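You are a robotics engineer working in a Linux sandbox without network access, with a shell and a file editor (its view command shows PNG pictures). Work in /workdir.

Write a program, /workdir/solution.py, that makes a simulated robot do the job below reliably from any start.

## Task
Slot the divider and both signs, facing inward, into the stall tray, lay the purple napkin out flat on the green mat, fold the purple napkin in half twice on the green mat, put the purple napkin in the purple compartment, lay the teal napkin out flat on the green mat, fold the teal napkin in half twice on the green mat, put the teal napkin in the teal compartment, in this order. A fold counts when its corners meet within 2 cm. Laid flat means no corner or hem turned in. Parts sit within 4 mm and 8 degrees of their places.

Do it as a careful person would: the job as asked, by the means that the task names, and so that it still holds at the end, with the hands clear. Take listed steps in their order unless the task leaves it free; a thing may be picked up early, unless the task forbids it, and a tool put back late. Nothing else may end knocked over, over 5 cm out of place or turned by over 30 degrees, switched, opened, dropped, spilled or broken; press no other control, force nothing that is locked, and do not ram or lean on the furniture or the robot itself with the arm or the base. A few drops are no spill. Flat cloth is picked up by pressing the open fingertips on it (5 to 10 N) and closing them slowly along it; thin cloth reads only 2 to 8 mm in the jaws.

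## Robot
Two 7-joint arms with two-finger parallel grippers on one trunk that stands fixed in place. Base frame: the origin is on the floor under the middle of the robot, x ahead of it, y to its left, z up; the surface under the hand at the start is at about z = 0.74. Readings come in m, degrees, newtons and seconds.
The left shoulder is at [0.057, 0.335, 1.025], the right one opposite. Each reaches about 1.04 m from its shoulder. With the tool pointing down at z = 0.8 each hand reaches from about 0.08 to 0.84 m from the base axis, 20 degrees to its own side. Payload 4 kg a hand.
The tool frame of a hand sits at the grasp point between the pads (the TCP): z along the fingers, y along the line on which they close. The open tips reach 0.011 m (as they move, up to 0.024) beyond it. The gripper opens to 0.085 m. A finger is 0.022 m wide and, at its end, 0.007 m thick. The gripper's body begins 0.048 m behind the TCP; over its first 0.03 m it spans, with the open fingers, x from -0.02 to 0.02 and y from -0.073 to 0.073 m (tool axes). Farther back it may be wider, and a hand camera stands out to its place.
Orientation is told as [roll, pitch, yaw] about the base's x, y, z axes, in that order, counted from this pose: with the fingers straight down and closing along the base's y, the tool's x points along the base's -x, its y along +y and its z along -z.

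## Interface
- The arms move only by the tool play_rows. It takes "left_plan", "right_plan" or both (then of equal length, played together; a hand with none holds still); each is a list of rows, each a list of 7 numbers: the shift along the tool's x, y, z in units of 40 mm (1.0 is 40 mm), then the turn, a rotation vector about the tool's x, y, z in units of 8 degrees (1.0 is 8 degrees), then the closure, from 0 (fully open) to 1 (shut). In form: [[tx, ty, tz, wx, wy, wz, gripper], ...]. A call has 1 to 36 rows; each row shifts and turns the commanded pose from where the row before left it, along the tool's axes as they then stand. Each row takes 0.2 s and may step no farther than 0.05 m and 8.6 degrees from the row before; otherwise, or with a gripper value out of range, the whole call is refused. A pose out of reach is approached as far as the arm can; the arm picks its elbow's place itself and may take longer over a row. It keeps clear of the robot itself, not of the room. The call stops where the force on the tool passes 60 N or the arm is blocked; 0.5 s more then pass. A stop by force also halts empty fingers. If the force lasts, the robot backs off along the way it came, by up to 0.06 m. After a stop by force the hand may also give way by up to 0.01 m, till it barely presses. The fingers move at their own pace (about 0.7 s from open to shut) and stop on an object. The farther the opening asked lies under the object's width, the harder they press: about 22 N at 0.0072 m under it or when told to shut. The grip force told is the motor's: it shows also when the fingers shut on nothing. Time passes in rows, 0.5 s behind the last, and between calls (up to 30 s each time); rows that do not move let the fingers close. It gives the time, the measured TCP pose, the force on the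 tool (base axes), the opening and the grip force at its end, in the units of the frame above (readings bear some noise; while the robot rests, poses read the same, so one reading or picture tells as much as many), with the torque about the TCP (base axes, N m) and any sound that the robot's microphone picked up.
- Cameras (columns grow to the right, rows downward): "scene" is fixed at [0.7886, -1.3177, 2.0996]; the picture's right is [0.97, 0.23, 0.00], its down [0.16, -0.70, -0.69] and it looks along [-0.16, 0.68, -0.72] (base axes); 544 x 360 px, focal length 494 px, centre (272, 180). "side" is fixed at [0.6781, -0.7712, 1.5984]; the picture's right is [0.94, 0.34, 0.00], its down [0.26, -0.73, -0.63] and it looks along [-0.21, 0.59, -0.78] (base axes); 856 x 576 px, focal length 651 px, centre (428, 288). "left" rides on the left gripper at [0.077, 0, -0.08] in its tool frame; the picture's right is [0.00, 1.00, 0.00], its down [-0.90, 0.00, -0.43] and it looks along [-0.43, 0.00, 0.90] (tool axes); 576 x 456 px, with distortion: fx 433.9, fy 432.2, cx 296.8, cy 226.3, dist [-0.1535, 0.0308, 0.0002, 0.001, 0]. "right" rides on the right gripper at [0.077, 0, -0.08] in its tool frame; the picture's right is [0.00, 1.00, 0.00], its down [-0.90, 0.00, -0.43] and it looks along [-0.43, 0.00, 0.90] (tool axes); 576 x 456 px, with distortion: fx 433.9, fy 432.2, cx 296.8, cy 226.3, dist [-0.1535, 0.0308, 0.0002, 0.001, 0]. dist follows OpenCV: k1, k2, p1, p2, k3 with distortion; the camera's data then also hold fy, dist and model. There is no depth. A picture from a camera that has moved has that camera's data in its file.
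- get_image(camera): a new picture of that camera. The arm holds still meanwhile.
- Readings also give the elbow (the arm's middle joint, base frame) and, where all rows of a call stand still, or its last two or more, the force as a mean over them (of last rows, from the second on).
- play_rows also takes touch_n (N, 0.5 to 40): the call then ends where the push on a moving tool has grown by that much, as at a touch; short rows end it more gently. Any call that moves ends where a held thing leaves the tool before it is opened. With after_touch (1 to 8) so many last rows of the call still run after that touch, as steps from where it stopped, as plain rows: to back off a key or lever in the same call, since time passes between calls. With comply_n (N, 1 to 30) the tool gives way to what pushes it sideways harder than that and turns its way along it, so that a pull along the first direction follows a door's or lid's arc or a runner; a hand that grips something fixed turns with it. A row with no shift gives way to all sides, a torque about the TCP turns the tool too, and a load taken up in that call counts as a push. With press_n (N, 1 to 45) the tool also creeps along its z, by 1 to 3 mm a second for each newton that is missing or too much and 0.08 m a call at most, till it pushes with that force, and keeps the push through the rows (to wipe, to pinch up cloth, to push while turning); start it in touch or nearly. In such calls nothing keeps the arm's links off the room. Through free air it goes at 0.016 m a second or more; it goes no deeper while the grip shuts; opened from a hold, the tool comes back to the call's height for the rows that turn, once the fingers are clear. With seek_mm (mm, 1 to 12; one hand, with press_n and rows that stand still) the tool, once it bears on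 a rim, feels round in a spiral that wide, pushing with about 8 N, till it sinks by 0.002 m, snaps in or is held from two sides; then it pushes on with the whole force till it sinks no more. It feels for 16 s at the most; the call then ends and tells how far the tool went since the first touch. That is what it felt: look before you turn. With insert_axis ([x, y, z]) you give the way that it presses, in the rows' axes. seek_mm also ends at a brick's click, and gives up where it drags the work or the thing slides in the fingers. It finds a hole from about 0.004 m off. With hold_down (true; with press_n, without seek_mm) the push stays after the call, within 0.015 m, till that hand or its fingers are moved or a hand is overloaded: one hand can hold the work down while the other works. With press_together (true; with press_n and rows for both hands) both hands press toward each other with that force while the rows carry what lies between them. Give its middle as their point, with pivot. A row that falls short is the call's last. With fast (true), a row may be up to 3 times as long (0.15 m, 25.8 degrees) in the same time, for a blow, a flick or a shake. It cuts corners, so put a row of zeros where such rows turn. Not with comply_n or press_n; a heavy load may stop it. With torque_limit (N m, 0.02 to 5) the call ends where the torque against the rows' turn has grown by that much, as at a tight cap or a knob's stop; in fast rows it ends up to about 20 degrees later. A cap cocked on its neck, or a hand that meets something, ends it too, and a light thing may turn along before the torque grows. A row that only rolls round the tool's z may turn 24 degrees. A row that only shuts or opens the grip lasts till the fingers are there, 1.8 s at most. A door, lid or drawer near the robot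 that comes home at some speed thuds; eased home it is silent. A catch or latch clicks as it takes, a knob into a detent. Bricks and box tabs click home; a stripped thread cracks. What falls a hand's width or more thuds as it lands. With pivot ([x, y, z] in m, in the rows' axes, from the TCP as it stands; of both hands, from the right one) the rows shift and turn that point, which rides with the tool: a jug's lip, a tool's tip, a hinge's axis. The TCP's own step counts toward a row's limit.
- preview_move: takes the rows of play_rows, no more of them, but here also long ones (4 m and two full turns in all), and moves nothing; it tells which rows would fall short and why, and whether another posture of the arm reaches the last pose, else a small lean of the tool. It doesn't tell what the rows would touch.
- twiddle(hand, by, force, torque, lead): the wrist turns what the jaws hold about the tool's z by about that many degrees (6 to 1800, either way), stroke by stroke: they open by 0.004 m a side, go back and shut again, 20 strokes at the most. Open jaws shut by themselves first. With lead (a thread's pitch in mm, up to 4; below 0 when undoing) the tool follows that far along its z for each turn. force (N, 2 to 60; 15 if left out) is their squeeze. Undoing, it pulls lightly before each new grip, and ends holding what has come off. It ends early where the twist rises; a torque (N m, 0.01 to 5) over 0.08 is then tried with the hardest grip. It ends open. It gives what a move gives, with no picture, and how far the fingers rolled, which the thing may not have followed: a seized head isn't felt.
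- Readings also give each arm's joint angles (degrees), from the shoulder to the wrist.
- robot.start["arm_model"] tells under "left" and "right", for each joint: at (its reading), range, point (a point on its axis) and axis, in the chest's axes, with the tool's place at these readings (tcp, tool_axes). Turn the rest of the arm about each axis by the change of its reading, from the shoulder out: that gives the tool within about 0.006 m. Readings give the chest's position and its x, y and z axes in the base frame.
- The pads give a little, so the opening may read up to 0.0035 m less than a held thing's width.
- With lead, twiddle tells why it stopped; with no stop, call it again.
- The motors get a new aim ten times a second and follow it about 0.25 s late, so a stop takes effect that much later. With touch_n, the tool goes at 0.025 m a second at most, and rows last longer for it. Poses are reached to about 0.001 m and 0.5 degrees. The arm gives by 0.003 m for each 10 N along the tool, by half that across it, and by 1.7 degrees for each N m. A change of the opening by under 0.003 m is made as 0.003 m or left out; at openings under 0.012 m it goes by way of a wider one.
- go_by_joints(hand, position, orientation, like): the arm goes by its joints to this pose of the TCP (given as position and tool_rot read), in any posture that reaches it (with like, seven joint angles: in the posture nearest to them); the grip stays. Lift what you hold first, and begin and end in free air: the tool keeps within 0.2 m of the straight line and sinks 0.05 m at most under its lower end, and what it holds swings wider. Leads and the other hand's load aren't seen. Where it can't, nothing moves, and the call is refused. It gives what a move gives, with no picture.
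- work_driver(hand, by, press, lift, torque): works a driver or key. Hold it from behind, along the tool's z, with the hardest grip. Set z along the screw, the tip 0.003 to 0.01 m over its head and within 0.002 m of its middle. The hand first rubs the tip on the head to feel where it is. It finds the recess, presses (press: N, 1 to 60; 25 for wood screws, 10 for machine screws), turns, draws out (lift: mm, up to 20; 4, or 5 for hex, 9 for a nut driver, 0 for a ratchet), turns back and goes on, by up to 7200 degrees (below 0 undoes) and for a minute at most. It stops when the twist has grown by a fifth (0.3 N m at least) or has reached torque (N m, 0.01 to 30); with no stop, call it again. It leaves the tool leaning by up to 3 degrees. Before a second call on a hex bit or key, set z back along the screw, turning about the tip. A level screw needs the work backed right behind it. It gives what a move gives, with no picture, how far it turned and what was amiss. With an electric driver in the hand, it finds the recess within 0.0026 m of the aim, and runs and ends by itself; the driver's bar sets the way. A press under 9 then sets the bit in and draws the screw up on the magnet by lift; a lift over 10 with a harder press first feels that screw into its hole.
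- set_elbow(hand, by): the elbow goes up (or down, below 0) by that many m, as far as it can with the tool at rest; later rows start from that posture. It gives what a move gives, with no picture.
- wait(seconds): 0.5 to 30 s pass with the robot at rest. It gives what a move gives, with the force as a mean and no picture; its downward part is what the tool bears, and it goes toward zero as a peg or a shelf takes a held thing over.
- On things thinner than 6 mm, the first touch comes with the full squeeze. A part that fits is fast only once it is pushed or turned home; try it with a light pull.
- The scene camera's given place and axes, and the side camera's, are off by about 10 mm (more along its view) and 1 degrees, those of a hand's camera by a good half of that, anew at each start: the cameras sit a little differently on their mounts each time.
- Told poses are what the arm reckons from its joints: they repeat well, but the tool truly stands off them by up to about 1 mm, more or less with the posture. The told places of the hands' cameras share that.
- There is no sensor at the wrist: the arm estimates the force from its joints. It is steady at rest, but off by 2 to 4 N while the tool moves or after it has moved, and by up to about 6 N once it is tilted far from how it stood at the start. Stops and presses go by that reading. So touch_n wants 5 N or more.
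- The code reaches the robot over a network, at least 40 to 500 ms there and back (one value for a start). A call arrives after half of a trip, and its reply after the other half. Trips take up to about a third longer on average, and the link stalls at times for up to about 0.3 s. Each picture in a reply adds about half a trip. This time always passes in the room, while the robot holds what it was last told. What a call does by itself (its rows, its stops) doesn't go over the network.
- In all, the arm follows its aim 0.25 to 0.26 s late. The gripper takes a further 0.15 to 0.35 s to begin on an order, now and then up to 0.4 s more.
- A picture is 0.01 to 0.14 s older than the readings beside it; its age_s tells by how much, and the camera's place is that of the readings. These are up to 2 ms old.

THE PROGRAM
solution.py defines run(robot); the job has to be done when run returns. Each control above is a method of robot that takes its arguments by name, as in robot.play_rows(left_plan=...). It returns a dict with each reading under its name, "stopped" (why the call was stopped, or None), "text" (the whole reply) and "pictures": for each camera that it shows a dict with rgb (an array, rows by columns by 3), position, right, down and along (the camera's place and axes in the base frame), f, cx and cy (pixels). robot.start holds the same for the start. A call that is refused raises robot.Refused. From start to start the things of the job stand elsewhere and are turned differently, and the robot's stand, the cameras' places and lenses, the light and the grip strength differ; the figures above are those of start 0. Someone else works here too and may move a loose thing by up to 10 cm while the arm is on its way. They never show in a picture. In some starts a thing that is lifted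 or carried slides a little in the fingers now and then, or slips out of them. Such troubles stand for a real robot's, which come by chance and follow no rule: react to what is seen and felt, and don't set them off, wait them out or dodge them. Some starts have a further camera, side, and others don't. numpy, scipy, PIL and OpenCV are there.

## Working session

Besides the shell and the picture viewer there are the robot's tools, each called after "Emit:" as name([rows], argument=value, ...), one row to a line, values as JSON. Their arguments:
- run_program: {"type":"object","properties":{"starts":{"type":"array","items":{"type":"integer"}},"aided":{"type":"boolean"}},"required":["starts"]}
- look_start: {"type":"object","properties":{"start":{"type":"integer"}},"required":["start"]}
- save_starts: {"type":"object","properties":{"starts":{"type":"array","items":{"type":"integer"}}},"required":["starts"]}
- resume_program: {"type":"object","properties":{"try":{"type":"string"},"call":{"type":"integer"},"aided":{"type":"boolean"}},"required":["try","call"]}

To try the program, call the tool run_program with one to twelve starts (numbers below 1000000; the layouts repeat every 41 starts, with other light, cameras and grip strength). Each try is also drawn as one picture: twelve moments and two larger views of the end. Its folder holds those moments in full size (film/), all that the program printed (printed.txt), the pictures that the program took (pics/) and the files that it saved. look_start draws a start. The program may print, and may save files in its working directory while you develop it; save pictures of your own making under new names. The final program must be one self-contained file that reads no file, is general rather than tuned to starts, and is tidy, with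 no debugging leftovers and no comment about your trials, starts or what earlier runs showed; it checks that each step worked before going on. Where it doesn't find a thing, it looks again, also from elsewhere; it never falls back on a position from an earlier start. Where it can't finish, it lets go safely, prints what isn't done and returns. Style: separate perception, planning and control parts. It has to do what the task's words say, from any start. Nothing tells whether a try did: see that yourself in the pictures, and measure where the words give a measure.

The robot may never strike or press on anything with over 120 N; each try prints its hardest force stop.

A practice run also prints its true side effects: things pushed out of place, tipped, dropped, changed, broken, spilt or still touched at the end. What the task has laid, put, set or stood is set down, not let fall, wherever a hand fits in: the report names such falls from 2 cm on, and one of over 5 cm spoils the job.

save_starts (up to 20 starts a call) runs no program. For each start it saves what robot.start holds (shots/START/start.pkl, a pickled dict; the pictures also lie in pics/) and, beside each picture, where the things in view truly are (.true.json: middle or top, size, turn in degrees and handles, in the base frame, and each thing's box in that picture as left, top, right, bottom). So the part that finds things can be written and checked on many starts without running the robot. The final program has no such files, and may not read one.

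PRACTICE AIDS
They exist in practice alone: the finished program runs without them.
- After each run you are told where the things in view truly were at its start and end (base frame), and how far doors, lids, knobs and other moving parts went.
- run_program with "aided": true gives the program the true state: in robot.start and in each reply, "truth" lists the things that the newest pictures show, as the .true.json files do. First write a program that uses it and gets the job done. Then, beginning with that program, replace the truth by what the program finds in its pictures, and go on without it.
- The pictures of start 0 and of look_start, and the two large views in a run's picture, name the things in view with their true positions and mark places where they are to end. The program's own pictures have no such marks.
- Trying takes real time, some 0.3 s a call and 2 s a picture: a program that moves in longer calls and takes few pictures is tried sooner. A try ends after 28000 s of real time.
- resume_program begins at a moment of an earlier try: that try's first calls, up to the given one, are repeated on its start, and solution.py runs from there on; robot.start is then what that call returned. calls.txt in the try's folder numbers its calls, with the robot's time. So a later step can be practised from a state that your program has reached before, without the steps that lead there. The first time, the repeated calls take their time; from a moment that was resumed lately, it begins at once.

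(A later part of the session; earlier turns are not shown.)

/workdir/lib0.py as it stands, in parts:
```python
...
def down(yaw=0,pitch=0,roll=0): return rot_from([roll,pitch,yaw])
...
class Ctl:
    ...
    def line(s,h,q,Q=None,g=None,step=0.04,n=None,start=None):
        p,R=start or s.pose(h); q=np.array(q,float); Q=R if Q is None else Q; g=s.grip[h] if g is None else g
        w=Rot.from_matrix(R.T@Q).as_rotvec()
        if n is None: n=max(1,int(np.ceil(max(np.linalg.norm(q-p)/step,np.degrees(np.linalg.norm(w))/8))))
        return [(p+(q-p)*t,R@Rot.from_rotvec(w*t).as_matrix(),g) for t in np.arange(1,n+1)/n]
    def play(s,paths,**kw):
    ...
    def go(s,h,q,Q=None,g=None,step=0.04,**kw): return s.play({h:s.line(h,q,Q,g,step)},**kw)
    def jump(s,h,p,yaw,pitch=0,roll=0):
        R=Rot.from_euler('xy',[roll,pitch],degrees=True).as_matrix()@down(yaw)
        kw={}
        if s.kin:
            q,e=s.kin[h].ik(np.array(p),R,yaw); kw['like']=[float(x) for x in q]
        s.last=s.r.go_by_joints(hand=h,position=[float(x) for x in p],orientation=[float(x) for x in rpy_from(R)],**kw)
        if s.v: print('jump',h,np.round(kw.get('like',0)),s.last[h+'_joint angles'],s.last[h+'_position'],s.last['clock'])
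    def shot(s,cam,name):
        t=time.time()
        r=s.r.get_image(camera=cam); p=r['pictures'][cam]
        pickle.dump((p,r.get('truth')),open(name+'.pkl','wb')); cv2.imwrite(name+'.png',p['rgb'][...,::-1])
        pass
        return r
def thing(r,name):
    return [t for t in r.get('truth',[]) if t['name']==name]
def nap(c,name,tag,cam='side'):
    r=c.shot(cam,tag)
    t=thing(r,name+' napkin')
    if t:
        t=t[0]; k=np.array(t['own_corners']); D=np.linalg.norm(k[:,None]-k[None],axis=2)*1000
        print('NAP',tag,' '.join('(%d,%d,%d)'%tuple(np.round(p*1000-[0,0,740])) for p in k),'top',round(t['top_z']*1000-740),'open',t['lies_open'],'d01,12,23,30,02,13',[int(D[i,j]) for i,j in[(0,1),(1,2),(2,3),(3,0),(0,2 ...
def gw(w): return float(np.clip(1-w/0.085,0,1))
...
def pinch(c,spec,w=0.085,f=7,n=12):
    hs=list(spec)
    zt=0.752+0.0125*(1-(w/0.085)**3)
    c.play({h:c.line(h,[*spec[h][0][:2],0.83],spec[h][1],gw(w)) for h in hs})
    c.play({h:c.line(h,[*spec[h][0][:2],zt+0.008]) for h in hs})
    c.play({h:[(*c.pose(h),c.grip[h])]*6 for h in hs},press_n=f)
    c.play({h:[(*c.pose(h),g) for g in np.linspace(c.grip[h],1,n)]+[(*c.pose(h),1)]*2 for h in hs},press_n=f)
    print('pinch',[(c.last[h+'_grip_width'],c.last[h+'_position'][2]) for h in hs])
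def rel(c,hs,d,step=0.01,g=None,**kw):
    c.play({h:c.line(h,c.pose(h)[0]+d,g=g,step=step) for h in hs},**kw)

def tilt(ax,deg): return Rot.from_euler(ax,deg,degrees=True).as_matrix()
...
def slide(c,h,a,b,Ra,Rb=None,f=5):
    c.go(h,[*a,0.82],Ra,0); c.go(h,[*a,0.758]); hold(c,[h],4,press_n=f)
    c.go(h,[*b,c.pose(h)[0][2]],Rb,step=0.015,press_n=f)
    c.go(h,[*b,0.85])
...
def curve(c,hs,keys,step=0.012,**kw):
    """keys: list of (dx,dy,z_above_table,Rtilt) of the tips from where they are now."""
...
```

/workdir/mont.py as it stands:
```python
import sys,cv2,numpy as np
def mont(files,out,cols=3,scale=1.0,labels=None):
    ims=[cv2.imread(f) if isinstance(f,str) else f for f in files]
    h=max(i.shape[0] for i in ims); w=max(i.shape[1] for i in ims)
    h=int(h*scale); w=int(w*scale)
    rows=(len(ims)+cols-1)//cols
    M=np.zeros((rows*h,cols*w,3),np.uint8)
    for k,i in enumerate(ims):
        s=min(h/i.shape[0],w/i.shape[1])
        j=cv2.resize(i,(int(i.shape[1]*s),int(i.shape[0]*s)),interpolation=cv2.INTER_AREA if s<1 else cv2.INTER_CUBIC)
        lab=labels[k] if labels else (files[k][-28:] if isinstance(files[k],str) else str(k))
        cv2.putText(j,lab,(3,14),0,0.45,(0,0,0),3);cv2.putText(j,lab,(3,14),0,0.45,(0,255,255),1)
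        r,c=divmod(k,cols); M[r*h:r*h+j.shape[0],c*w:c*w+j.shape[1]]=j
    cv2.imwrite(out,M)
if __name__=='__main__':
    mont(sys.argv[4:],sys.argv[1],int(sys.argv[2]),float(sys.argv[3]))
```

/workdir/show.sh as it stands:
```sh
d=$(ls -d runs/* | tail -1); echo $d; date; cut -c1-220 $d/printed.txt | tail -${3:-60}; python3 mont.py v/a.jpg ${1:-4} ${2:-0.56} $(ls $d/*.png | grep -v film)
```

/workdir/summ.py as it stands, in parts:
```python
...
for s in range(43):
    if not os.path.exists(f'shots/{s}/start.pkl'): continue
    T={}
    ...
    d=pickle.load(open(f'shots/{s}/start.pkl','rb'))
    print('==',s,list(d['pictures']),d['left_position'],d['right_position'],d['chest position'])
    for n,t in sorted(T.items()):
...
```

```bash
cd /workdir; ./show.sh
```

```text
runs/007_start0
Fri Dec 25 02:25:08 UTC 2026
jump left [  23.   17.   -0.  105.   -0.   58. -113.] [24.7, 17.3, 2.3, 104.8, -1.0, 58.0, -112.1] [0.42, 0.1753, 0.9498] 14.3
jump right [-20.  14.  -0. 110.  -0.  56. -70.] [-19.1, 13.5, 0.5, 110.2, 0.1, 56.3, -70.5] [0.3999, -0.4497, 0.9501] 18.6
[20] l [0.4201, 0.1755, 0.8194] [0.0, 0.1, -90.0] F [0.8, 2.0, 2.0] w 0.0853 err 0.0008 
[21] l [0.4204, 0.1751, 0.7589] [0.1, 0.1, -90.0] F [1.7, 2.7, 0.0] w 0.0853 err 0.001 
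[22] l [0.4201, 0.1746, 0.7521] [0.1, 0.1, -90.0] F [0.7, 3.0, 3.3] w 0.0853 err 0.0068 
[27] l [0.4508, -0.151, 0.7524] [0.1, 0.1, -90.0] F [0.2, 3.0, 6.3] w 0.0853 err 0.0013 
[28] l [0.45, -0.1496, 0.847] [0.2, 0.0, -90.0] F [0.5, 0.9, -0.7] w 0.0853 err 0.003 
NAP d0 (309,102,0) (315,-170,0) (591,-174,0) (588,106,0) top 11 open 1.0 d01,12,23,30,02,13 [272, 276, 280, 279, 394, 388]
pinch [(0.0017, 0.7655), (0.0017, 0.7655)]
NAP d1 (341,103,0) (349,-173,0) (560,-175,0) (557,105,0) top 16 open 0.79 d01,12,23,30,02,13 [276, 211, 280, 216, 353, 347]
[45] r [0.451, -0.1383, 0.8395] [0.3, 0.2, 90.1] F [0.8, -0.3, 0.5] w 0.0017 err 0.0046 
NAP d2 (382,105,0) (393,-170,0) (515,-172,0) (508,107,0) top 89 open 0.46 d01,12,23,30,02,13 [275, 122, 279, 126, 307, 299]
NAP d3 (355,100,60) (392,-167,54) (423,-172,52) (399,106,53) top 174 open 0.12 d01,12,23,30,02,13 [269, 31, 279, 44, 280, 273]
NAP d4 (418,106,0) (419,-168,0) (446,-175,0) (447,105,0) top 79 open 0.24 d01,12,23,30,02,13 [274, 27, 280, 29, 282, 274]
NAP d5 (422,104,2) (428,-170,9) (451,-176,0) (450,104,0) top 23 open 0.41 d01,12,23,30,02,13 [274, 25, 280, 28, 281, 275]
NAP d6 (422,104,0) (428,-171,0) (454,-175,0) (451,104,0) top 14 open 0.44 d01,12,23,30,02,13 [275, 26, 279, 29, 280, 275]
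[56] l [0.5447, 0.0702, 0.7728] [-39.6, -0.2, -89.6] F [-1.0, 2.1, -0.8] w 0.0248 err 0.064 
[56] r [0.5536, -0.1378, 0.7783] [40.0, 0.2, 90.1] F [-0.8, -0.6, -0.9] w 0.0248 err 0.0553 
     TXT left hand out of reach, approached as far as the arm can: row 1 (row 1: joint 6 at its end (1 is at the shoulder); short by 0.011 m and 0.0 degrees)
[57] l [0.5448, 0.0709, 0.8188] [-38.6, -0.4, -89.1] F [1.0, 3.6, -1.7] w 0.0248 err 0.034 
[57] r [0.5532, -0.1384, 0.8325] [39.9, 0.2, 90.1] F [0.0, -0.9, -2.1] w 0.0248 err 0.0258 
     TXT left hand out of reach, approached as far as the arm can: row 2 (row 2: joint 6 at its end (1 is at the shoulder); short by 0.008 m and 1.0 degrees)
NAP d7 (422,104,0) (429,-171,0) (454,-175,0) (451,104,0) top 10 open 0.44 d01,12,23,30,02,13 [275, 25, 279, 29, 280, 275]
```

View /workdir/v/a.jpg

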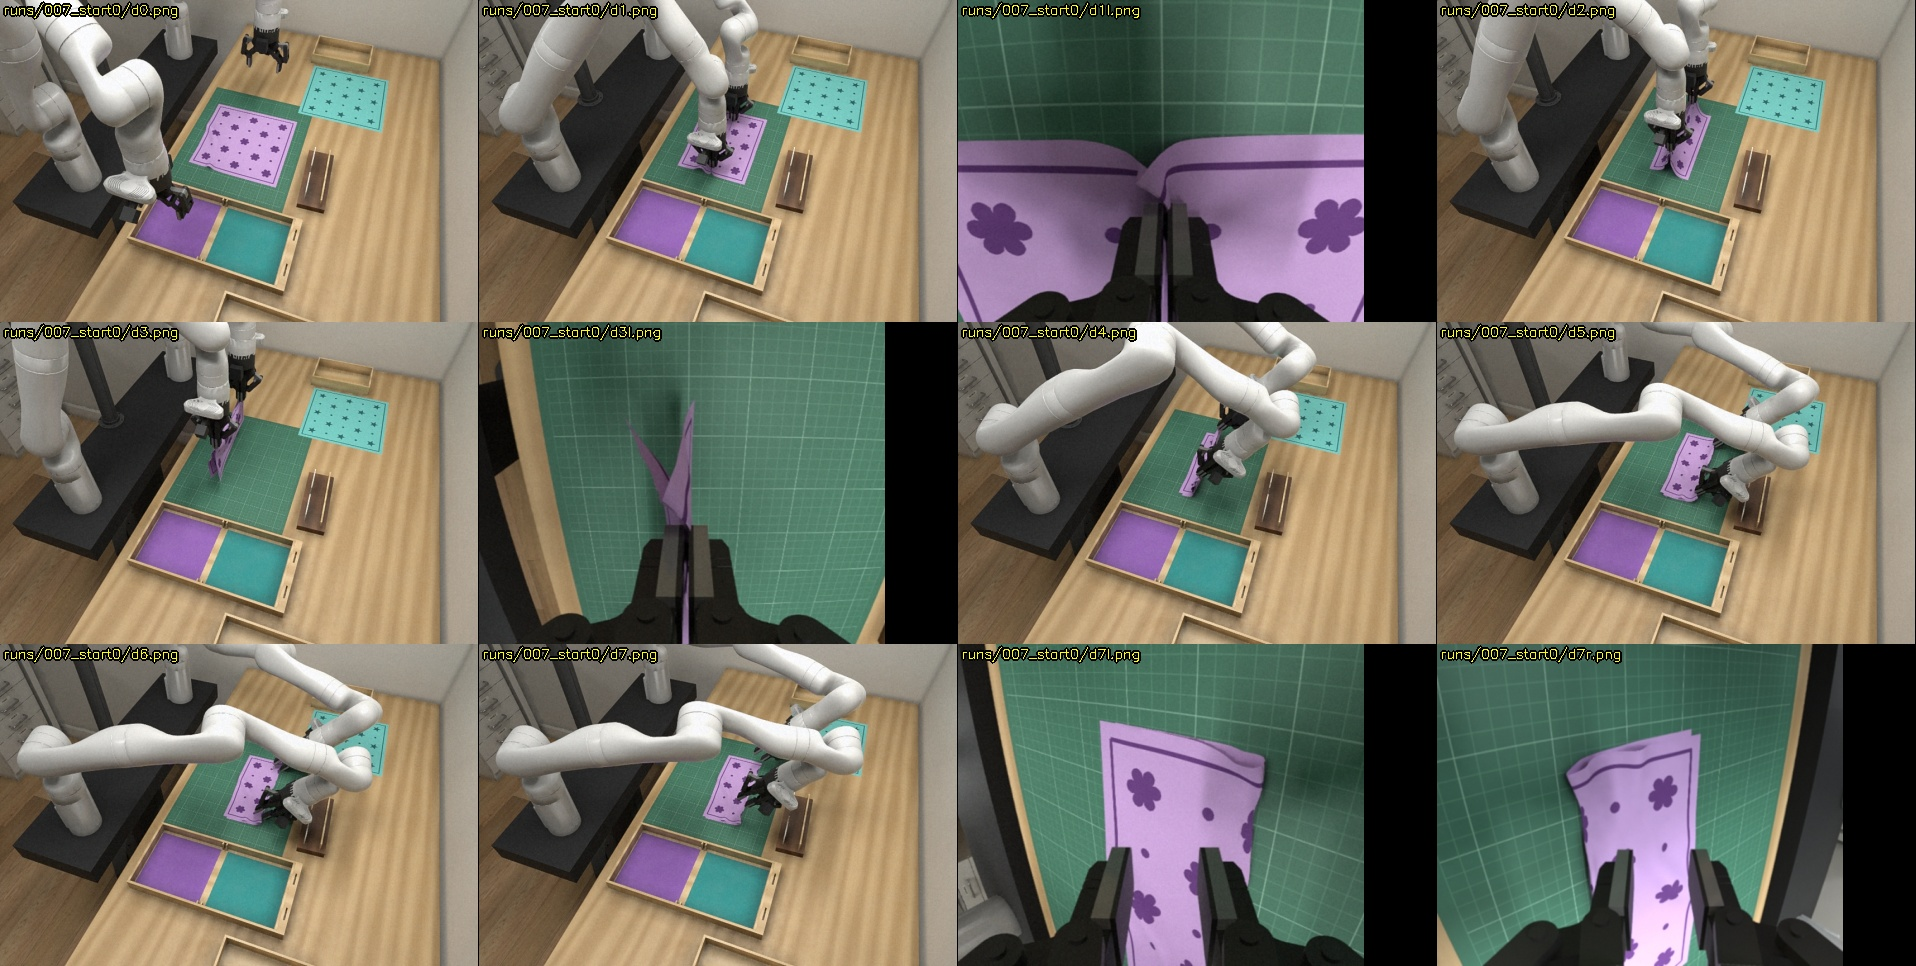

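```bash
cd /workdir; python3 - <<'E'
import cv2
from mont import mont
d='runs/007_start0/'
r=lambda n:cv2.imread(d+n+'.png')
mont([r('d0')[170:360,320:550],r('d1l')[120:330,150:420],r('d3l')[80:330,150:420],r('d7l')[70:300,170:470],r('d7r')[90:320,150:420],r('d4')[160:360,330:560]],'v/a.jpg',3,2.0)
E
```

```text
(no output)
```

View /workdir/v/a.jpg

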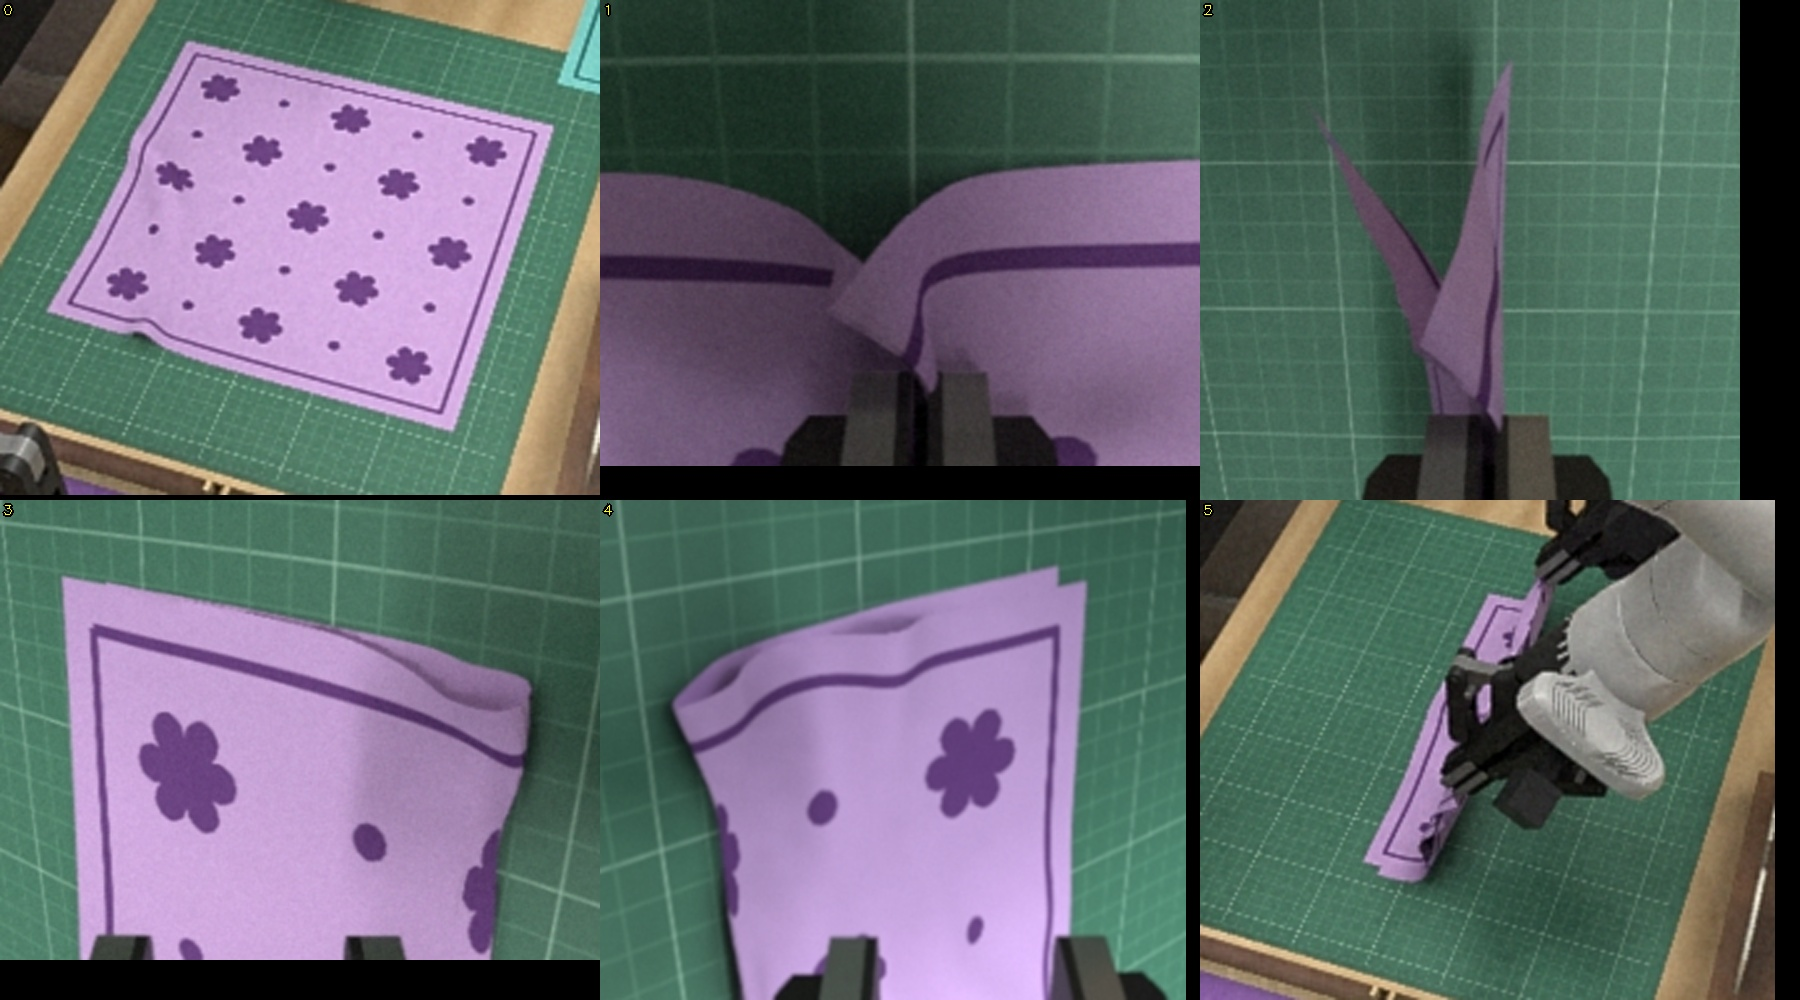

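```bash
cd /workdir; python3 - <<'E'
import pickle,json
tab={}
for s in range(43):
    d=pickle.load(open(f'shots/{s}/start.pkl','rb')); tab[tuple(d['left_position'])]=s
open('lib0.py','a').write('\nSTARTS='+repr(tab)+'''
def start_no(robot):
    p=np.array(robot.start['left_position']); return min(STARTS.items(),key=lambda kv:np.linalg.norm(np.array(kv[0])-p))[1]
def mat_of(robot): return np.array(thing(robot.start,'green mat')[0]['top'][:2])
''')
E
cat > ex5.py <<'E'
def run(robot):
    c=Ctl(robot); s=start_no(robot); m=mat_of(robot)
    w,inset,edge,w2,xo={0:(0.06,0.105,0.010,0.06,0.0),2:(0.048,0.115,0.015,0.085,0.0),6:(0.075,0.115,0.035,0.06,-0.03)}[s]
    t=thing(robot.start,'purple napkin')[0]; a=np.array(t['centre'][:2])
    c.jump('left',[a[0],a[1]-0.1,0.95],270)
    c.jump('right',[m[0],m[1]-0.35,0.95],90)
    slide(c,'left',a+[0,-0.14+edge],m+[0,-0.14+edge],down(270))
    c.go('left',[m[0],m[1]+0.2,0.9])
    t=nap(c,'purple','d0'); x,y,_=t['centre']
    pinch(c,{'left':([x,y+inset],down(270)),'right':([x,y-inset],down(90))},w)
    nap(c,'purple','d1')
    H=['left','right']; c.yaw={'left':270,'right':90}
    curve(c,H,[(0,0,0.06,I),(0.11,0,0.15,I)]); t=nap(c,'purple','d2')
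    L=0.15-(min(k[2] for k in t['own_corners'])-0.74); print('L',L)
    curve(c,H,[(0,0,L+0.004,I),(-0.08,0,L-0.014,tilt('y',-15))]); nap(c,'purple','d3')
    curve(c,H,[(-0.06,0,0.055,tilt('y',-25)),(-0.11,0,0.012,tilt('y',-30))]); nap(c,'purple','d4')
    rel(c,H,[0,0,0],g=gw(0.02))
    rel(c,H,[-0.03,0,0.03]);rel(c,H,[0.0,0,0.08],step=0.03)
    c.play({'left':c.line('left',[m[0],m[1]+0.3,0.95],down(270)),'right':c.line('right',[m[0],m[1]-0.05,0.9],down(180))})
    t=nap(c,'purple','d5'); c.shot('right','d5r')
    k=np.array(t['own_corners']); x=k[:,0].mean()-0.07+xo; y=k[:,1].mean()
    H=['right']; c.yaw={'right':180}
    pinch(c,{'right':([x,y],down(180))},w2)
    nap(c,'purple','e1'); c.shot('right','e1r')
    curve(c,H,[(0,0,0.06,I),(0,0.11,0.15,I)]); t=nap(c,'purple','e2')
    L=0.15-(min(k[2] for k in t['own_corners'])-0.74); print('L',L)
    curve(c,H,[(0,0,L+0.004,I),(0,-0.08,L-0.014,tilt('x',15))]); nap(c,'purple','e3')
    curve(c,H,[(0,-0.06,0.055,tilt('x',25)),(0,-0.11,0.012,tilt('x',30))]); nap(c,'purple','e4')
    rel(c,H,[0,0,0],g=gw(0.02))
    rel(c,H,[0,-0.03,0.03]);rel(c,H,[0.0,0,0.08],step=0.03)
    c.go('right',[x-0.03,y,0.86],down(180),0)
    t=nap(c,'purple','e5'); c.shot('right','e5r')
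E
cat lib0.py ex5.py > solution.py
```

```text
(no output)
```

Emit:
run_program(starts=[0,2,6], aided=true)

```text
start 0: the program ran to its end; ended at 86 s after 44 calls; force stops 0; side effects: none; picture: runs/008_start0/film.png
truly, at the start (base frame, m): plywood divider middle [0.717, -0.116, 0.767], turned -87.0 degrees; stall sign middle [0.671, -0.07, 0.776], turned -87.0 degrees; stall sign middle [0.675, -0.166, 0.776], turned -87.0 degrees; purple napkin middle [0.42, 0.29, 0.74], its own corners [[0.28, 0.43, 0.74], [0.28, 0.15, 0.74], [0.56, 0.15, 0.74], [0.56, 0.43, 0.74]], 100% lying open; green mat top [0.45, -0.035, 0.74], turned -90.0 degrees; purple compartment top [0.38, -0.37, 0.745], turned -90.0 degrees; teal napkin middle [0.72, 0.29, 0.74], its own corners [[0.58, 0.43, 0.74], [0.58, 0.15, 0.74], [0.86, 0.15, 0.74], [0.86, 0.43, 0.74]], 100% lying open; teal compartment top [0.571, -0.37, 0.745], turned -90.0 degrees; stall tray middle [0.485, -0.37, 0.757], turned -90.0 degrees
truly, at the end (base frame, m): plywood divider middle [0.717, -0.116, 0.767], turned -87.0 degrees; stall sign middle [0.671, -0.07, 0.776], turned -87.0 degrees; stall sign middle [0.675, -0.166, 0.776], turned -87.0 degrees; purple napkin middle [0.323, 0.301, 0.757], its own corners [[0.26, 0.347, 0.747], [0.285, 0.309, 0.745], [0.434, 0.242, 0.753], [0.275, 0.36, 0.757]], 28% lying open; green mat top [0.45, -0.035, 0.74], turned -90.0 degrees; purple compartment top [0.38, -0.37, 0.745], turned -90.0 degrees; teal napkin middle [0.72, 0.29, 0.74], its own corners [[0.58, 0.43, 0.74], [0.58, 0.15, 0.74], [0.86, 0.15, 0.74], [0.86, 0.43, 0.74]], 100% lying open; teal compartment top [0.571, -0.37, 0.745], turned -90.0 degrees
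a
NAP d2 (313,434,3) (313,154,0) (527,153,0) (524,432,0) top 36 open 0.77 d01,12,23,30,02,13 [280, 214, 279, 211, 353, 349]
L 0.15
NAP d3 (346,451,36) (307,210,0) (506,309,0) (333,420,24) top 145 open 0.39 d01,12,23,30,02,13 [246, 222, 206, 35, 216, 212]
[52] l [0.3237, 0.3958, 0.8855] [16.8, 0.1, -89.8] F [-0.8, 2.0, 1.9] w 0.0017 err 0.1542 
[52] r [0.3201, 0.1847, 0.8806] [-17.1, -0.2, 90.0] F [-0.3, -0.2, 1.2] w 0.0 err 0.148 
     TXT left hand out of reach, approached as far as the arm can: row 2 (row 2: joint 4 at its end (1 is at the shoulder); short by 0.006 m and 1.0 degrees)
NAP d4 (329,451,21) (309,206,0) (506,309,0) (321,419,9) top 131 open 0.39 d01,12,23,30,02,13 [246, 222, 215, 35, 227, 213]
NAP d5 (317,448,1) (312,204,0) (509,304,0) (298,408,3) top 58 open 0.49 d01,12,23,30,02,13 [244, 220, 235, 44, 240, 204]
[63] r [0.3337, 0.3043, 0.8525] [-8.6, -5.7, 169.5] F [2.7, -2.8, -1.9] w 0.0598 err 0.0621 stopped in row 12 (left hand): the arm was blocked (hand on the other 
     TXT stops so far: 1
[64] r [0.2899, 0.3335, 0.7671] [-5.6, -3.8, 171.4] F [0.3, -1.9, 1.4] w 0.0598 err 0.0076 
     TXT stops so far: 1
     TXT stops so far: 1
     TXT stops so far: 1
pinch [(0.002, 0.767)]
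NAP e1 (305,434,2) (302,243,31) (500,296,4) (300,406,3) top 53 open 0.42 d01,12,23,30,02,13 [193, 206, 228, 28, 238, 165]
[74] r [0.2873, 0.3576, 0.8364] [0.1, 0.0, -180.0] F [0.4, -0.9, -0.5] w 0.002 err 0.1188 
     TXT right hand out of reach, approached as far as the arm can: row 8 (row 8: joint 4 at its end (1 is at the shoulder); short by 0.008 m and 0.0 degrees)
     TXT stops so far: 1
NAP e2 (287,412,0) (283,344,1) (471,281,9) (284,393,1) top 91 open 0.32 d01,12,23,30,02,13 [68, 198, 218, 19, 226, 49]
L 0.15
[75] r [0.2868, 0.356, 0.8596] [-0.3, 0.1, -179.8] F [0.7, -0.8, -0.8] w 0.002 err 0.0935 
     TXT right hand out of reach, approached as far as the arm can: row 3 (row 3: joint 4 at its end (1 is at the shoulder); short by 0.012 m and 0.0 degrees)
     TXT stops so far: 1
NAP e3 (270,372,0) (279,353,24) (442,270,13) (277,377,0) top 114 open 0.25 d01,12,23,30,02,13 [31, 183, 197, 8, 200, 34]
     TXT stops so far: 1
NAP e4 (267,342,4) (286,310,4) (439,247,5) (273,357,21) top 57 open 0.27 d01,12,23,30,02,13 [37, 165, 199, 23, 196, 51]
     TXT stops so far: 1
     TXT stops so far: 1
     TXT stops so far: 1
     TXT stops so far: 1
NAP e5 (260,347,7) (285,309,5) (434,242,13) (275,360,17) top 56 open 0.28 d01,12,23,30,02,13 [45, 163, 198, 22, 203, 53]

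start 2: the program ran to its end; ended at 102 s after 44 calls; force stops 0; side effects: none; picture: runs/008_start2/film.png
truly, at the start (base frame, m): plywood divider middle [0.657, -0.111, 0.767], turned -81.0 degrees; stall sign middle [0.606, -0.07, 0.776], turned -81.0 degrees; stall sign middle [0.62, -0.165, 0.776], turned -81.0 degrees; purple napkin middle [0.37, 0.29, 0.74], its own corners [[0.23, 0.43, 0.74], [0.23, 0.15, 0.74], [0.51, 0.15, 0.74], [0.51, 0.43, 0.74]], 100% lying open; green mat top [0.4, -0.035, 0.74], turned -90.0 degrees; purple compartment top [0.331, -0.37, 0.745], turned -90.0 degrees; teal napkin middle [0.67, 0.29, 0.74], its own corners [[0.53, 0.43, 0.74], [0.53, 0.15, 0.74], [0.81, 0.15, 0.74], [0.81, 0.43, 0.74]], 100% lying open; teal compartment top [0.522, -0.37, 0.745], turned -90.0 degrees; stall tray middle [0.435, -0.37, 0.757], turned -90.0 degrees; sign block middle [0.635, -0.115, 0.75], turned -81.0 degrees
truly, at the end (base frame, m): plywood divider middle [0.657, -0.111, 0.767], turned -81.0 degrees; stall sign middle [0.606, -0.07, 0.776], turned -81.0 degrees; stall sign middle [0.62, -0.165, 0.776], turned -81.0 degrees; purple napkin middle [0.37, 0.29, 0.74], its own corners [[0.254, 0.431, 0.74], [0.251, 0.151, 0.74], [0.489, 0.15, 0.74], [0.487, 0.43, 0.74]], 89% lying open; green mat top [0.4, -0.035, 0.74], turned -90.0 degrees; purple compartment top [0.331, -0.37, 0.745], turned -90.0 degrees; teal napkin middle [0.67, 0.29, 0.74], its own corners [[0.53, 0.43, 0.74], [0.53, 0.15, 0.74], [0.81, 0.15, 0.74], [0.81, 0.43, 0.74]], 100% lying open; teal compartment top [0.522, -0.37, 0.745], turned -90.0 degrees
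rm can: row 5 (row 5: joint 4 at its end (1 is at the shoulder); short by 0.005 m and 0.0 degrees)
NAP d4 (254,431,0) (251,151,0) (489,150,0) (487,430,0) top 0 open 0.89 d01,12,23,30,02,13 [280, 238, 280, 233, 366, 365]
NAP d5 (254,431,0) (251,151,0) (489,150,0) (487,430,0) top 0 open 0.89 d01,12,23,30,02,13 [280, 238, 280, 233, 366, 365]
[81] r [0.3116, 0.2544, 0.8485] [-7.5, -1.8, 176.7] F [2.9, -41.4, -9.2] w 0.085 err 0.0421 
     TXT right hand out of reach, approached as far as the arm can: row 10 (row 10: the arm would meet the other arm; short by 0.04 m and 0.0 degrees)
[82] r [0.3096, 0.2568, 0.8506] [-8.2, -2.7, 176.4] F [1.8, -41.7, -11.4] w 0.085 err 0.0971 
     TXT right hand out of reach, approached as far as the arm can: row 1 (row 1: the arm would meet the other arm; short by 0.032 m and 0.0 degrees)
     TXT right hand out of reach, approached as far as the arm can: row 1 (row 1: the arm would meet the robot's body; short by 0.0 m and 0.0 degrees)
     TXT right hand out of reach, approached as far as the arm can: row 1 (row 1: the arm would meet the robot's body; short by 0.0 m and 0.0 degrees)
pinch [(0.085, 0.8475)]
NAP e1 (254,431,0) (251,151,0) (489,150,0) (487,430,0) top 0 open 0.89 d01,12,23,30,02,13 [280, 238, 280, 233, 366, 365]
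[87] r [0.3067, 0.2692, 0.8479] [-9.4, -1.4, 178.7] F [3.9, -42.4, -7.9] w 0.0 err 0.1311 
     TXT right hand out of reach, approached as far as the arm can: row 1 (row 1: the arm would meet the other arm; short by 0.012 m and 5.0 degrees)
NAP e2 (254,431,0) (251,151,0) (489,150,0) (487,430,0) top 0 open 0.89 d01,12,23,30,02,13 [280, 238, 280, 233, 366, 365]
L 0.15
[89] r [0.3074, 0.2772, 0.8446] [-12.7, -0.1, 179.2] F [-0.3, 0.7, 2.4] w 0.0 err 0.1055 stopped in row 1 (left hand): the arm was blocked (hand on the other a
     TXT stops so far: 1
NAP e3 (254,431,0) (251,151,0) (489,150,0) (487,430,0) top 0 open 0.89 d01,12,23,30,02,13 [280, 238, 280, 233, 366, 365]
[92] r [0.3107, 0.1541, 0.7792] [-27.1, 0.3, -179.1] F [0.4, 0.9, 2.2] w 0.0 err 0.0096 
     TXT stops so far: 1
NAP e4 (254,431,0) (251,151,0) (489,150,0) (487,430,0) top 0 open 0.89 d01,12,23,30,02,13 [280, 238, 280, 233, 366, 365]
     TXT stops so far: 1
     TXT stops so far: 1
     TXT stops so far: 1
[102] r [0.272, 0.2866, 0.8698] [-5.1, -0.2, 177.5] F [2.6, -31.1, -5.6] w 0.085 err 0.0107 
     TXT stops so far: 1
NAP e5 (254,431,0) (251,151,0) (489,150,0) (487,430,0) top 0 open 0.89 d01,12,23,30,02,13 [280, 238, 280, 233, 366, 365]

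start 6: the program ran to its end; ended at 95 s after 44 calls; force stops 0; side effects: none; picture: runs/008_start6/film.png
truly, at the start (base frame, m): plywood divider middle [0.662, -0.104, 0.767], turned -91.0 degrees; stall sign middle [0.619, -0.055, 0.776], turned -91.0 degrees; stall sign middle [0.617, -0.151, 0.776], turned -91.0 degrees; purple napkin middle [0.37, 0.29, 0.74], its own corners [[0.23, 0.43, 0.74], [0.23, 0.15, 0.74], [0.51, 0.15, 0.74], [0.51, 0.43, 0.74]], 100% lying open; green mat top [0.4, -0.035, 0.74], turned -90.0 degrees; purple compartment top [0.331, -0.37, 0.745], turned -90.0 degrees; teal napkin middle [0.67, 0.29, 0.74], its own corners [[0.53, 0.43, 0.74], [0.53, 0.15, 0.74], [0.81, 0.15, 0.74], [0.81, 0.43, 0.74]], 100% lying open; teal compartment top [0.522, -0.37, 0.745], turned -90.0 degrees; stall tray middle [0.435, -0.37, 0.757], turned -90.0 degrees; sign block middle [0.64, -0.103, 0.75], turned -91.0 degrees
truly, at the end (base frame, m): plywood divider middle [0.662, -0.104, 0.767], turned -91.0 degrees; stall sign middle [0.619, -0.055, 0.776], turned -91.0 degrees; stall sign middle [0.617, -0.151, 0.776], turned -91.0 degrees; purple napkin middle [0.399, 0.0, 0.74], its own corners [[0.291, 0.139, 0.74], [0.296, -0.141, 0.74], [0.508, -0.14, 0.74], [0.504, 0.14, 0.74]], 78% lying open; green mat top [0.4, -0.035, 0.74], turned -90.0 degrees; purple compartment top [0.332, -0.385, 0.745], turned -88.0 degrees; teal napkin middle [0.67, 0.29, 0.74], its own corners [[0.53, 0.43, 0.74], [0.532, 0.151, 0.74], [0.81, 0.15, 0.74], [0.81, 0.43, 0.74]], 100% lying open; teal compartment top [0.522, -0.378, 0.745], turned -88.0 degrees; sign block middle [0.64, -0.103, 0.75], turned -91.0 degrees;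 stall tray middle [0.436, -0.381, 0.757], turned -88.0 degrees
ch, approached as far as the arm can: row 8 (row 8: joint 4, 7 at its end (1 is at the shoulder); short by 0.009 m and 1.0 degrees)
     TXT right hand out of reach, approached as far as the arm can: row 8 (row 8: joint 4, 7 at its end (1 is at the shoulder); short by 0.012 m and 1.0 degrees)
NAP d4 (291,139,0) (296,-141,0) (508,-140,0) (504,140,0) top 7 open 0.78 d01,12,23,30,02,13 [280, 212, 280, 213, 353, 349]
NAP d5 (291,139,0) (296,-141,0) (508,-140,0) (504,140,0) top 7 open 0.78 d01,12,23,30,02,13 [280, 212, 280, 213, 353, 349]
[74] r [0.3541, -0.0461, 0.8682] [-0.1, -0.1, -180.0] F [-1.0, 0.9, -0.3] w 0.06 err 0.0806 
     TXT right hand out of reach, approached as far as the arm can: row 2 (row 2: joint 1 at its end (1 is at the shoulder); short by 0.006 m and 0.0 degrees)
[75] r [0.3549, -0.046, 0.867] [0.0, -0.1, -180.0] F [-0.7, 1.0, 0.7] w 0.06 err 0.122 
     TXT right hand out of reach, approached as far as the arm can: row 1 (row 1: joint 1 at its end (1 is at the shoulder); short by 0.03 m and 0.0 degrees)
     TXT right hand out of reach, approached as far as the arm can: row 5 (row 5: joint 1 at its end (1 is at the shoulder); short by 0.0 m and 0.0 degrees)
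     TXT right hand out of reach, approached as far as the arm can: row 2 (row 2: joint 1 at its end (1 is at the shoulder); short by 0.0 m and 0.0 degrees)
pinch [(0.0547, 0.8573)]
NAP e1 (291,139,0) (296,-141,0) (508,-140,0) (504,140,0) top 7 open 0.78 d01,12,23,30,02,13 [280, 212, 280, 213, 353, 349]
[80] r [0.357, -0.0466, 0.8573] [-0.2, 0.3, 179.5] F [-2.3, -1.2, 1.1] w 0.0 err 0.1238 
     TXT right hand out of reach, approached as far as the arm can: row 1 (row 1: joint 1 at its end (1 is at the shoulder); short by 0.012 m and 1.0 degrees)
NAP e2 (291,139,0) (296,-141,0) (508,-140,0) (504,140,0) top 7 open 0.78 d01,12,23,30,02,13 [280, 212, 280, 213, 353, 349]
L 0.15
NAP e3 (291,139,0) (296,-141,0) (508,-140,0) (504,140,0) top 7 open 0.78 d01,12,23,30,02,13 [280, 212, 280, 213, 353, 349]
NAP e4 (291,139,0) (296,-141,0) (508,-140,0) (504,140,0) top 7 open 0.78 d01,12,23,30,02,13 [280, 212, 280, 213, 353, 349]
[95] r [0.2844, -0.0432, 0.8648] [-4.9, -0.3, 179.9] F [-2.3, 0.4, -1.4] w 0.0851 err 0.0454 
     TXT right hand out of reach, approached as far as the arm can: row 7 (row 7: joint 1 at its end (1 is at the shoulder); short by 0.009 m and 1.0 degrees)
NAP e5 (291,139,0) (296,-141,0) (508,-140,0) (504,140,0) top 7 open 0.78 d01,12,23,30,02,13 [280, 212, 280, 213, 353, 349]
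```

```bash
cd /workdir; ls runs; for d in $(ls -d runs/* | tail -3); do echo $d; cut -c1-200 $d/printed.txt; done
```

```text
004_start0
005_start0
006_start0
007_start0
008_start0
008_start2
008_start6
runs/008_start0
NAP d0 (280,430,0) (280,150,0) (560,150,0) (560,430,0) top 0 open 1.0 d01,12,23,30,02,13 [280, 280, 280, 280, 395, 395]
[35] r [0.4198, 0.1851, 0.8341] [-0.1, -0.3, 89.8] F [-0.3, -1.4, 0.7] w 0.0605 err 0.0041 
pinch [(0.0017, 0.7654), (0.0, 0.7655)]
NAP d1 (311,428,0) (318,148,0) (526,150,0) (528,430,0) top 13 open 0.78 d01,12,23,30,02,13 [280, 208, 280, 217, 351, 351]
[46] l [0.4203, 0.3957, 0.7919] [-0.2, 0.0, -90.0] F [-0.7, 0.4, 0.5] w 0.0017 err 0.1644 stopped in row 3 (right hand): the held thing left the tool; the comma
[46] r [0.4206, 0.1853, 0.7903] [0.1, -0.1, 90.2] F [0.5, -1.0, -0.3] w 0.0 err 0.1661 stopped in row 3 (right hand): the held thing left the tool; the comma
NAP d2 (313,434,3) (313,154,0) (527,153,0) (524,432,0) top 36 open 0.77 d01,12,23,30,02,13 [280, 214, 279, 211, 353, 349]
L 0.15
NAP d3 (346,451,36) (307,210,0) (506,309,0) (333,420,24) top 145 open 0.39 d01,12,23,30,02,13 [246, 222, 206, 35, 216, 212]
[52] l [0.3237, 0.3958, 0.8855] [16.8, 0.1, -89.8] F [-0.8, 2.0, 1.9] w 0.0017 err 0.1542 
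[52] r [0.3201, 0.1847, 0.8806] [-17.1, -0.2, 90.0] F [-0.3, -0.2, 1.2] w 0.0 err 0.148 
     TXT left hand out of reach, approached as far as the arm can: row 2 (row 2: joint 4 at its end (1 is at the shoulder); short by 0.006 m and 1.0 degrees)
NAP d4 (329,451,21) (309,206,0) (506,309,0) (321,419,9) top 131 open 0.39 d01,12,23,30,02,13 [246, 222, 215, 35, 227, 213]
NAP d5 (317,448,1) (312,204,0) (509,304,0) (298,408,3) top 58 open 0.49 d01,12,23,30,02,13 [244, 220, 235, 44, 240, 204]
[63] r [0.3337, 0.3043, 0.8525] [-8.6, -5.7, 169.5] F [2.7, -2.8, -1.9] w 0.0598 err 0.0621 stopped in row 12 (left hand): the arm was blocked (hand on the other 
     TXT stops so far: 1
[64] r [0.2899, 0.3335, 0.7671] [-5.6, -3.8, 171.4] F [0.3, -1.9, 1.4] w 0.0598 err 0.0076 
     TXT stops so far: 1
     TXT stops so far: 1
     TXT stops so far: 1
pinch [(0.002, 0.767)]
NAP e1 (305,434,2) (302,243,31) (500,296,4) (300,406,3) top 53 open 0.42 d01,12,23,30,02,13 [193, 206, 228, 28, 238, 165]
[74] r [0.2873, 0.3576, 0.8364] [0.1, 0.0, -180.0] F [0.4, -0.9, -0.5] w 0.002 err 0.1188 
     TXT right hand out of reach, approached as far as the arm can: row 8 (row 8: joint 4 at its end (1 is at the shoulder); short by 0.008 m and 0.0 degrees)
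     TXT stops so far: 1
NAP e2 (287,412,0) (283,344,1) (471,281,9) (284,393,1) top 91 open 0.32 d01,12,23,30,02,13 [68, 198, 218, 19, 226, 49]
L 0.15
[75] r [0.2868, 0.356, 0.8596] [-0.3, 0.1, -179.8] F [0.7, -0.8, -0.8] w 0.002 err 0.0935 
     TXT right hand out of reach, approached as far as the arm can: row 3 (row 3: joint 4 at its end (1 is at the shoulder); short by 0.012 m and 0.0 degrees)
     TXT stops so far: 1
NAP e3 (270,372,0) (279,353,24) (442,270,13) (277,377,0) top 114 open 0.25 d01,12,23,30,02,13 [31, 183, 197, 8, 200, 34]
     TXT stops so far: 1
NAP e4 (267,342,4) (286,310,4) (439,247,5) (273,357,21) top 57 open 0.27 d01,12,23,30,02,13 [37, 165, 199, 23, 196, 51]
     TXT stops so far: 1
     TXT stops so far: 1
     TXT stops so far: 1
     TXT stops so far: 1
NAP e5 (260,347,7) (285,309,5) (434,242,13) (275,360,17) top 56 open 0.28 d01,12,23,30,02,13 [45, 163, 198, 22, 203, 53]
runs/008_start2
NAP d0 (230,430,0) (230,150,0) (510,150,0) (510,430,0) top 0 open 1.0 d01,12,23,30,02,13 [280, 280, 280, 280, 395, 395]
pinch [(0.0, 0.7651), (0.0, 0.7638)]
NAP d1 (258,432,0) (255,152,0) (485,152,0) (482,431,0) top 0 open 0.84 d01,12,23,30,02,13 [280, 229, 279, 224, 360, 359]
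NAP d2 (254,431,0) (251,151,0) (489,150,0) (487,430,0) top 0 open 0.89 d01,12,23,30,02,13 [280, 238, 280, 233, 366, 365]
L 0.15
NAP d3 (254,431,0) (251,151,0) (489,150,0) (487,430,0) top 0 open 0.89 d01,12,23,30,02,13 [280, 238, 280, 233, 366, 365]
[66] l [0.3619, 0.4038, 0.8562] [20.2, -0.2, -90.0] F [-0.7, 1.1, 1.7] w 0.0 err 0.1181 
[66] r [0.358, 0.1744, 0.8529] [-20.5, 0.0, 90.1] F [0.0, -0.6, 2.0] w 0.0 err 0.1138 
     TXT left hand out of reach, approached as far as the arm can: row 5 (row 5: joint 4 at its end (1 is at the shoulder); short by 0.005 m and 0.0 degrees)
NAP d4 (254,431,0) (251,151,0) (489,150,0) (487,430,0) top 0 open 0.89 d01,12,23,30,02,13 [280, 238, 280, 233, 366, 365]
NAP d5 (254,431,0) (251,151,0) (489,150,0) (487,430,0) top 0 open 0.89 d01,12,23,30,02,13 [280, 238, 280, 233, 366, 365]
[81] r [0.3116, 0.2544, 0.8485] [-7.5, -1.8, 176.7] F [2.9, -41.4, -9.2] w 0.085 err 0.0421 
     TXT right hand out of reach, approached as far as the arm can: row 10 (row 10: the arm would meet the other arm; short by 0.04 m and 0.0 degrees)
[82] r [0.3096, 0.2568, 0.8506] [-8.2, -2.7, 176.4] F [1.8, -41.7, -11.4] w 0.085 err 0.0971 
     TXT right hand out of reach, approached as far as the arm can: row 1 (row 1: the arm would meet the other arm; short by 0.032 m and 0.0 degrees)
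     TXT right hand out of reach, approached as far as the arm can: row 1 (row 1: the arm would meet the robot's body; short by 0.0 m and 0.0 degrees)
     TXT right hand out of reach, approached as far as the arm can: row 1 (row 1: the arm would meet the robot's body; short by 0.0 m and 0.0 degrees)
pinch [(0.085, 0.8475)]
NAP e1 (254,431,0) (251,151,0) (489,150,0) (487,430,0) top 0 open 0.89 d01,12,23,30,02,13 [280, 238, 280, 233, 366, 365]
[87] r [0.3067, 0.2692, 0.8479] [-9.4, -1.4, 178.7] F [3.9, -42.4, -7.9] w 0.0 err 0.1311 
     TXT right hand out of reach, approached as far as the arm can: row 1 (row 1: the arm would meet the other arm; short by 0.012 m and 5.0 degrees)
NAP e2 (254,431,0) (251,151,0) (489,150,0) (487,430,0) top 0 open 0.89 d01,12,23,30,02,13 [280, 238, 280, 233, 366, 365]
L 0.15
[89] r [0.3074, 0.2772, 0.8446] [-12.7, -0.1, 179.2] F [-0.3, 0.7, 2.4] w 0.0 err 0.1055 stopped in row 1 (left hand): the arm was blocked (hand on the other a
     TXT stops so far: 1
NAP e3 (254,431,0) (251,151,0) (489,150,0) (487,430,0) top 0 open 0.89 d01,12,23,30,02,13 [280, 238, 280, 233, 366, 365]
[92] r [0.3107, 0.1541, 0.7792] [-27.1, 0.3, -179.1] F [0.4, 0.9, 2.2] w 0.0 err 0.0096 
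     TXT stops so far: 1
NAP e4 (254,431,0) (251,151,0) (489,150,0) (487,430,0) top 0 open 0.89 d01,12,23,30,02,13 [280, 238, 280, 233, 366, 365]
     TXT stops so far: 1
     TXT stops so far: 1
     TXT stops so far: 1
[102] r [0.272, 0.2866, 0.8698] [-5.1, -0.2, 177.5] F [2.6, -31.1, -5.6] w 0.085 err 0.0107 
     TXT stops so far: 1
NAP e5 (254,431,0) (251,151,0) (489,150,0) (487,430,0) top 0 open 0.89 d01,12,23,30,02,13 [280, 238, 280, 233, 366, 365]
runs/008_start6
NAP d0 (258,139,0) (257,-141,0) (537,-142,0) (536,138,0) top 0 open 1.0 d01,12,23,30,02,13 [280, 280, 280, 278, 395, 394]
pinch [(0.0005, 0.7655), (0.0, 0.7648)]
NAP d1 (297,139,0) (296,-140,0) (497,-142,0) (496,137,0) top 6 open 0.75 d01,12,23,30,02,13 [279, 201, 279, 199, 344, 341]
[56] l [0.3967, 0.1133, 0.7864] [0.1, 0.3, -90.2] F [0.3, 0.2, -0.2] w 0.0 err 0.1689 stopped in row 3 (right hand): the held thing left the tool; the comma
[56] r [0.3955, -0.1171, 0.7864] [-0.1, -0.1, 90.2] F [-2.1, 0.6, -2.3] w 0.0 err 0.1692 stopped in row 3 (right hand): the held thing left the tool; the comma
NAP d2 (291,139,0) (296,-141,0) (508,-140,0) (504,140,0) top 7 open 0.78 d01,12,23,30,02,13 [280, 212, 280, 213, 353, 349]
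L 0.15
NAP d3 (291,139,0) (296,-141,0) (508,-140,0) (504,140,0) top 7 open 0.78 d01,12,23,30,02,13 [280, 212, 280, 213, 353, 349]
[64] l [0.2591, 0.1127, 0.8329] [23.0, 0.0, -90.1] F [0.0, 2.3, 0.8] w 0.0 err 0.0884 
[64] r [0.2602, -0.1153, 0.8358] [-22.4, 0.2, 89.8] F [-1.4, 1.1, 1.3] w 0.0 err 0.092 
     TXT left hand out of reach, approached as far as the arm can: row 8 (row 8: joint 4, 7 at its end (1 is at the shoulder); short by 0.009 m and 1.0 degrees)
     TXT right hand out of reach, approached as far as the arm can: row 8 (row 8: joint 4, 7 at its end (1 is at the shoulder); short by 0.012 m and 1.0 degrees)
NAP d4 (291,139,0) (296,-141,0) (508,-140,0) (504,140,0) top 7 open 0.78 d01,12,23,30,02,13 [280, 212, 280, 213, 353, 349]
NAP d5 (291,139,0) (296,-141,0) (508,-140,0) (504,140,0) top 7 open 0.78 d01,12,23,30,02,13 [280, 212, 280, 213, 353, 349]
[74] r [0.3541, -0.0461, 0.8682] [-0.1, -0.1, -180.0] F [-1.0, 0.9, -0.3] w 0.06 err 0.0806 
     TXT right hand out of reach, approached as far as the arm can: row 2 (row 2: joint 1 at its end (1 is at the shoulder); short by 0.006 m and 0.0 degrees)
[75] r [0.3549, -0.046, 0.867] [0.0, -0.1, -180.0] F [-0.7, 1.0, 0.7] w 0.06 err 0.122 
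     TXT right hand out of reach, approached as far as the arm can: row 1 (row 1: joint 1 at its end (1 is at the shoulder); short by 0.03 m and 0.0 degrees)
     TXT right hand out of reach, approached as far as the arm can: row 5 (row 5: joint 1 at its end (1 is at the shoulder); short by 0.0 m and 0.0 degrees)
     TXT right hand out of reach, approached as far as the arm can: row 2 (row 2: joint 1 at its end (1 is at the shoulder); short by 0.0 m and 0.0 degrees)
pinch [(0.0547, 0.8573)]
NAP e1 (291,139,0) (296,-141,0) (508,-140,0) (504,140,0) top 7 open 0.78 d01,12,23,30,02,13 [280, 212, 280, 213, 353, 349]
[80] r [0.357, -0.0466, 0.8573] [-0.2, 0.3, 179.5] F [-2.3, -1.2, 1.1] w 0.0 err 0.1238 
     TXT right hand out of reach, approached as far as the arm can: row 1 (row 1: joint 1 at its end (1 is at the shoulder); short by 0.012 m and 1.0 degrees)
NAP e2 (291,139,0) (296,-141,0) (508,-140,0) (504,140,0) top 7 open 0.78 d01,12,23,30,02,13 [280, 212, 280, 213, 353, 349]
L 0.15
NAP e3 (291,139,0) (296,-141,0) (508,-140,0) (504,140,0) top 7 open 0.78 d01,12,23,30,02,13 [280, 212, 280, 213, 353, 349]
NAP e4 (291,139,0) (296,-141,0) (508,-140,0) (504,140,0) top 7 open 0.78 d01,12,23,30,02,13 [280, 212, 280, 213, 353, 349]
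[95] r [0.2844, -0.0432, 0.8648] [-4.9, -0.3, 179.9] F [-2.3, 0.4, -1.4] w 0.0851 err 0.0454 
     TXT right hand out of reach, approached as far as the arm can: row 7 (row 7: joint 1 at its end (1 is at the shoulder); short by 0.009 m and 1.0 degrees)
NAP e5 (291,139,0) (296,-141,0) (508,-140,0) (504,140,0) top 7 open 0.78 d01,12,23,30,02,13 [280, 212, 280, 213, 353, 349]
```

```bash
cd /workdir; ls runs/008_start2/film | tr '\n' ' '; python3 mont.py v/a.jpg 4 0.56 runs/008_start2/film/0[1-4]* runs/008_start2/d[015].png runs/008_start0/d1.png runs/008_start6/d[015].png runs/008_start6/film/02*
```

```text
00_0s.png 01_15s.png 02_24s.png 03_32s.png 04_57s.png 05_65s.png 06_76s.png 07_81s.png 08_87s.png 09_92s.png 10_98s.png 11_102s.png 
```

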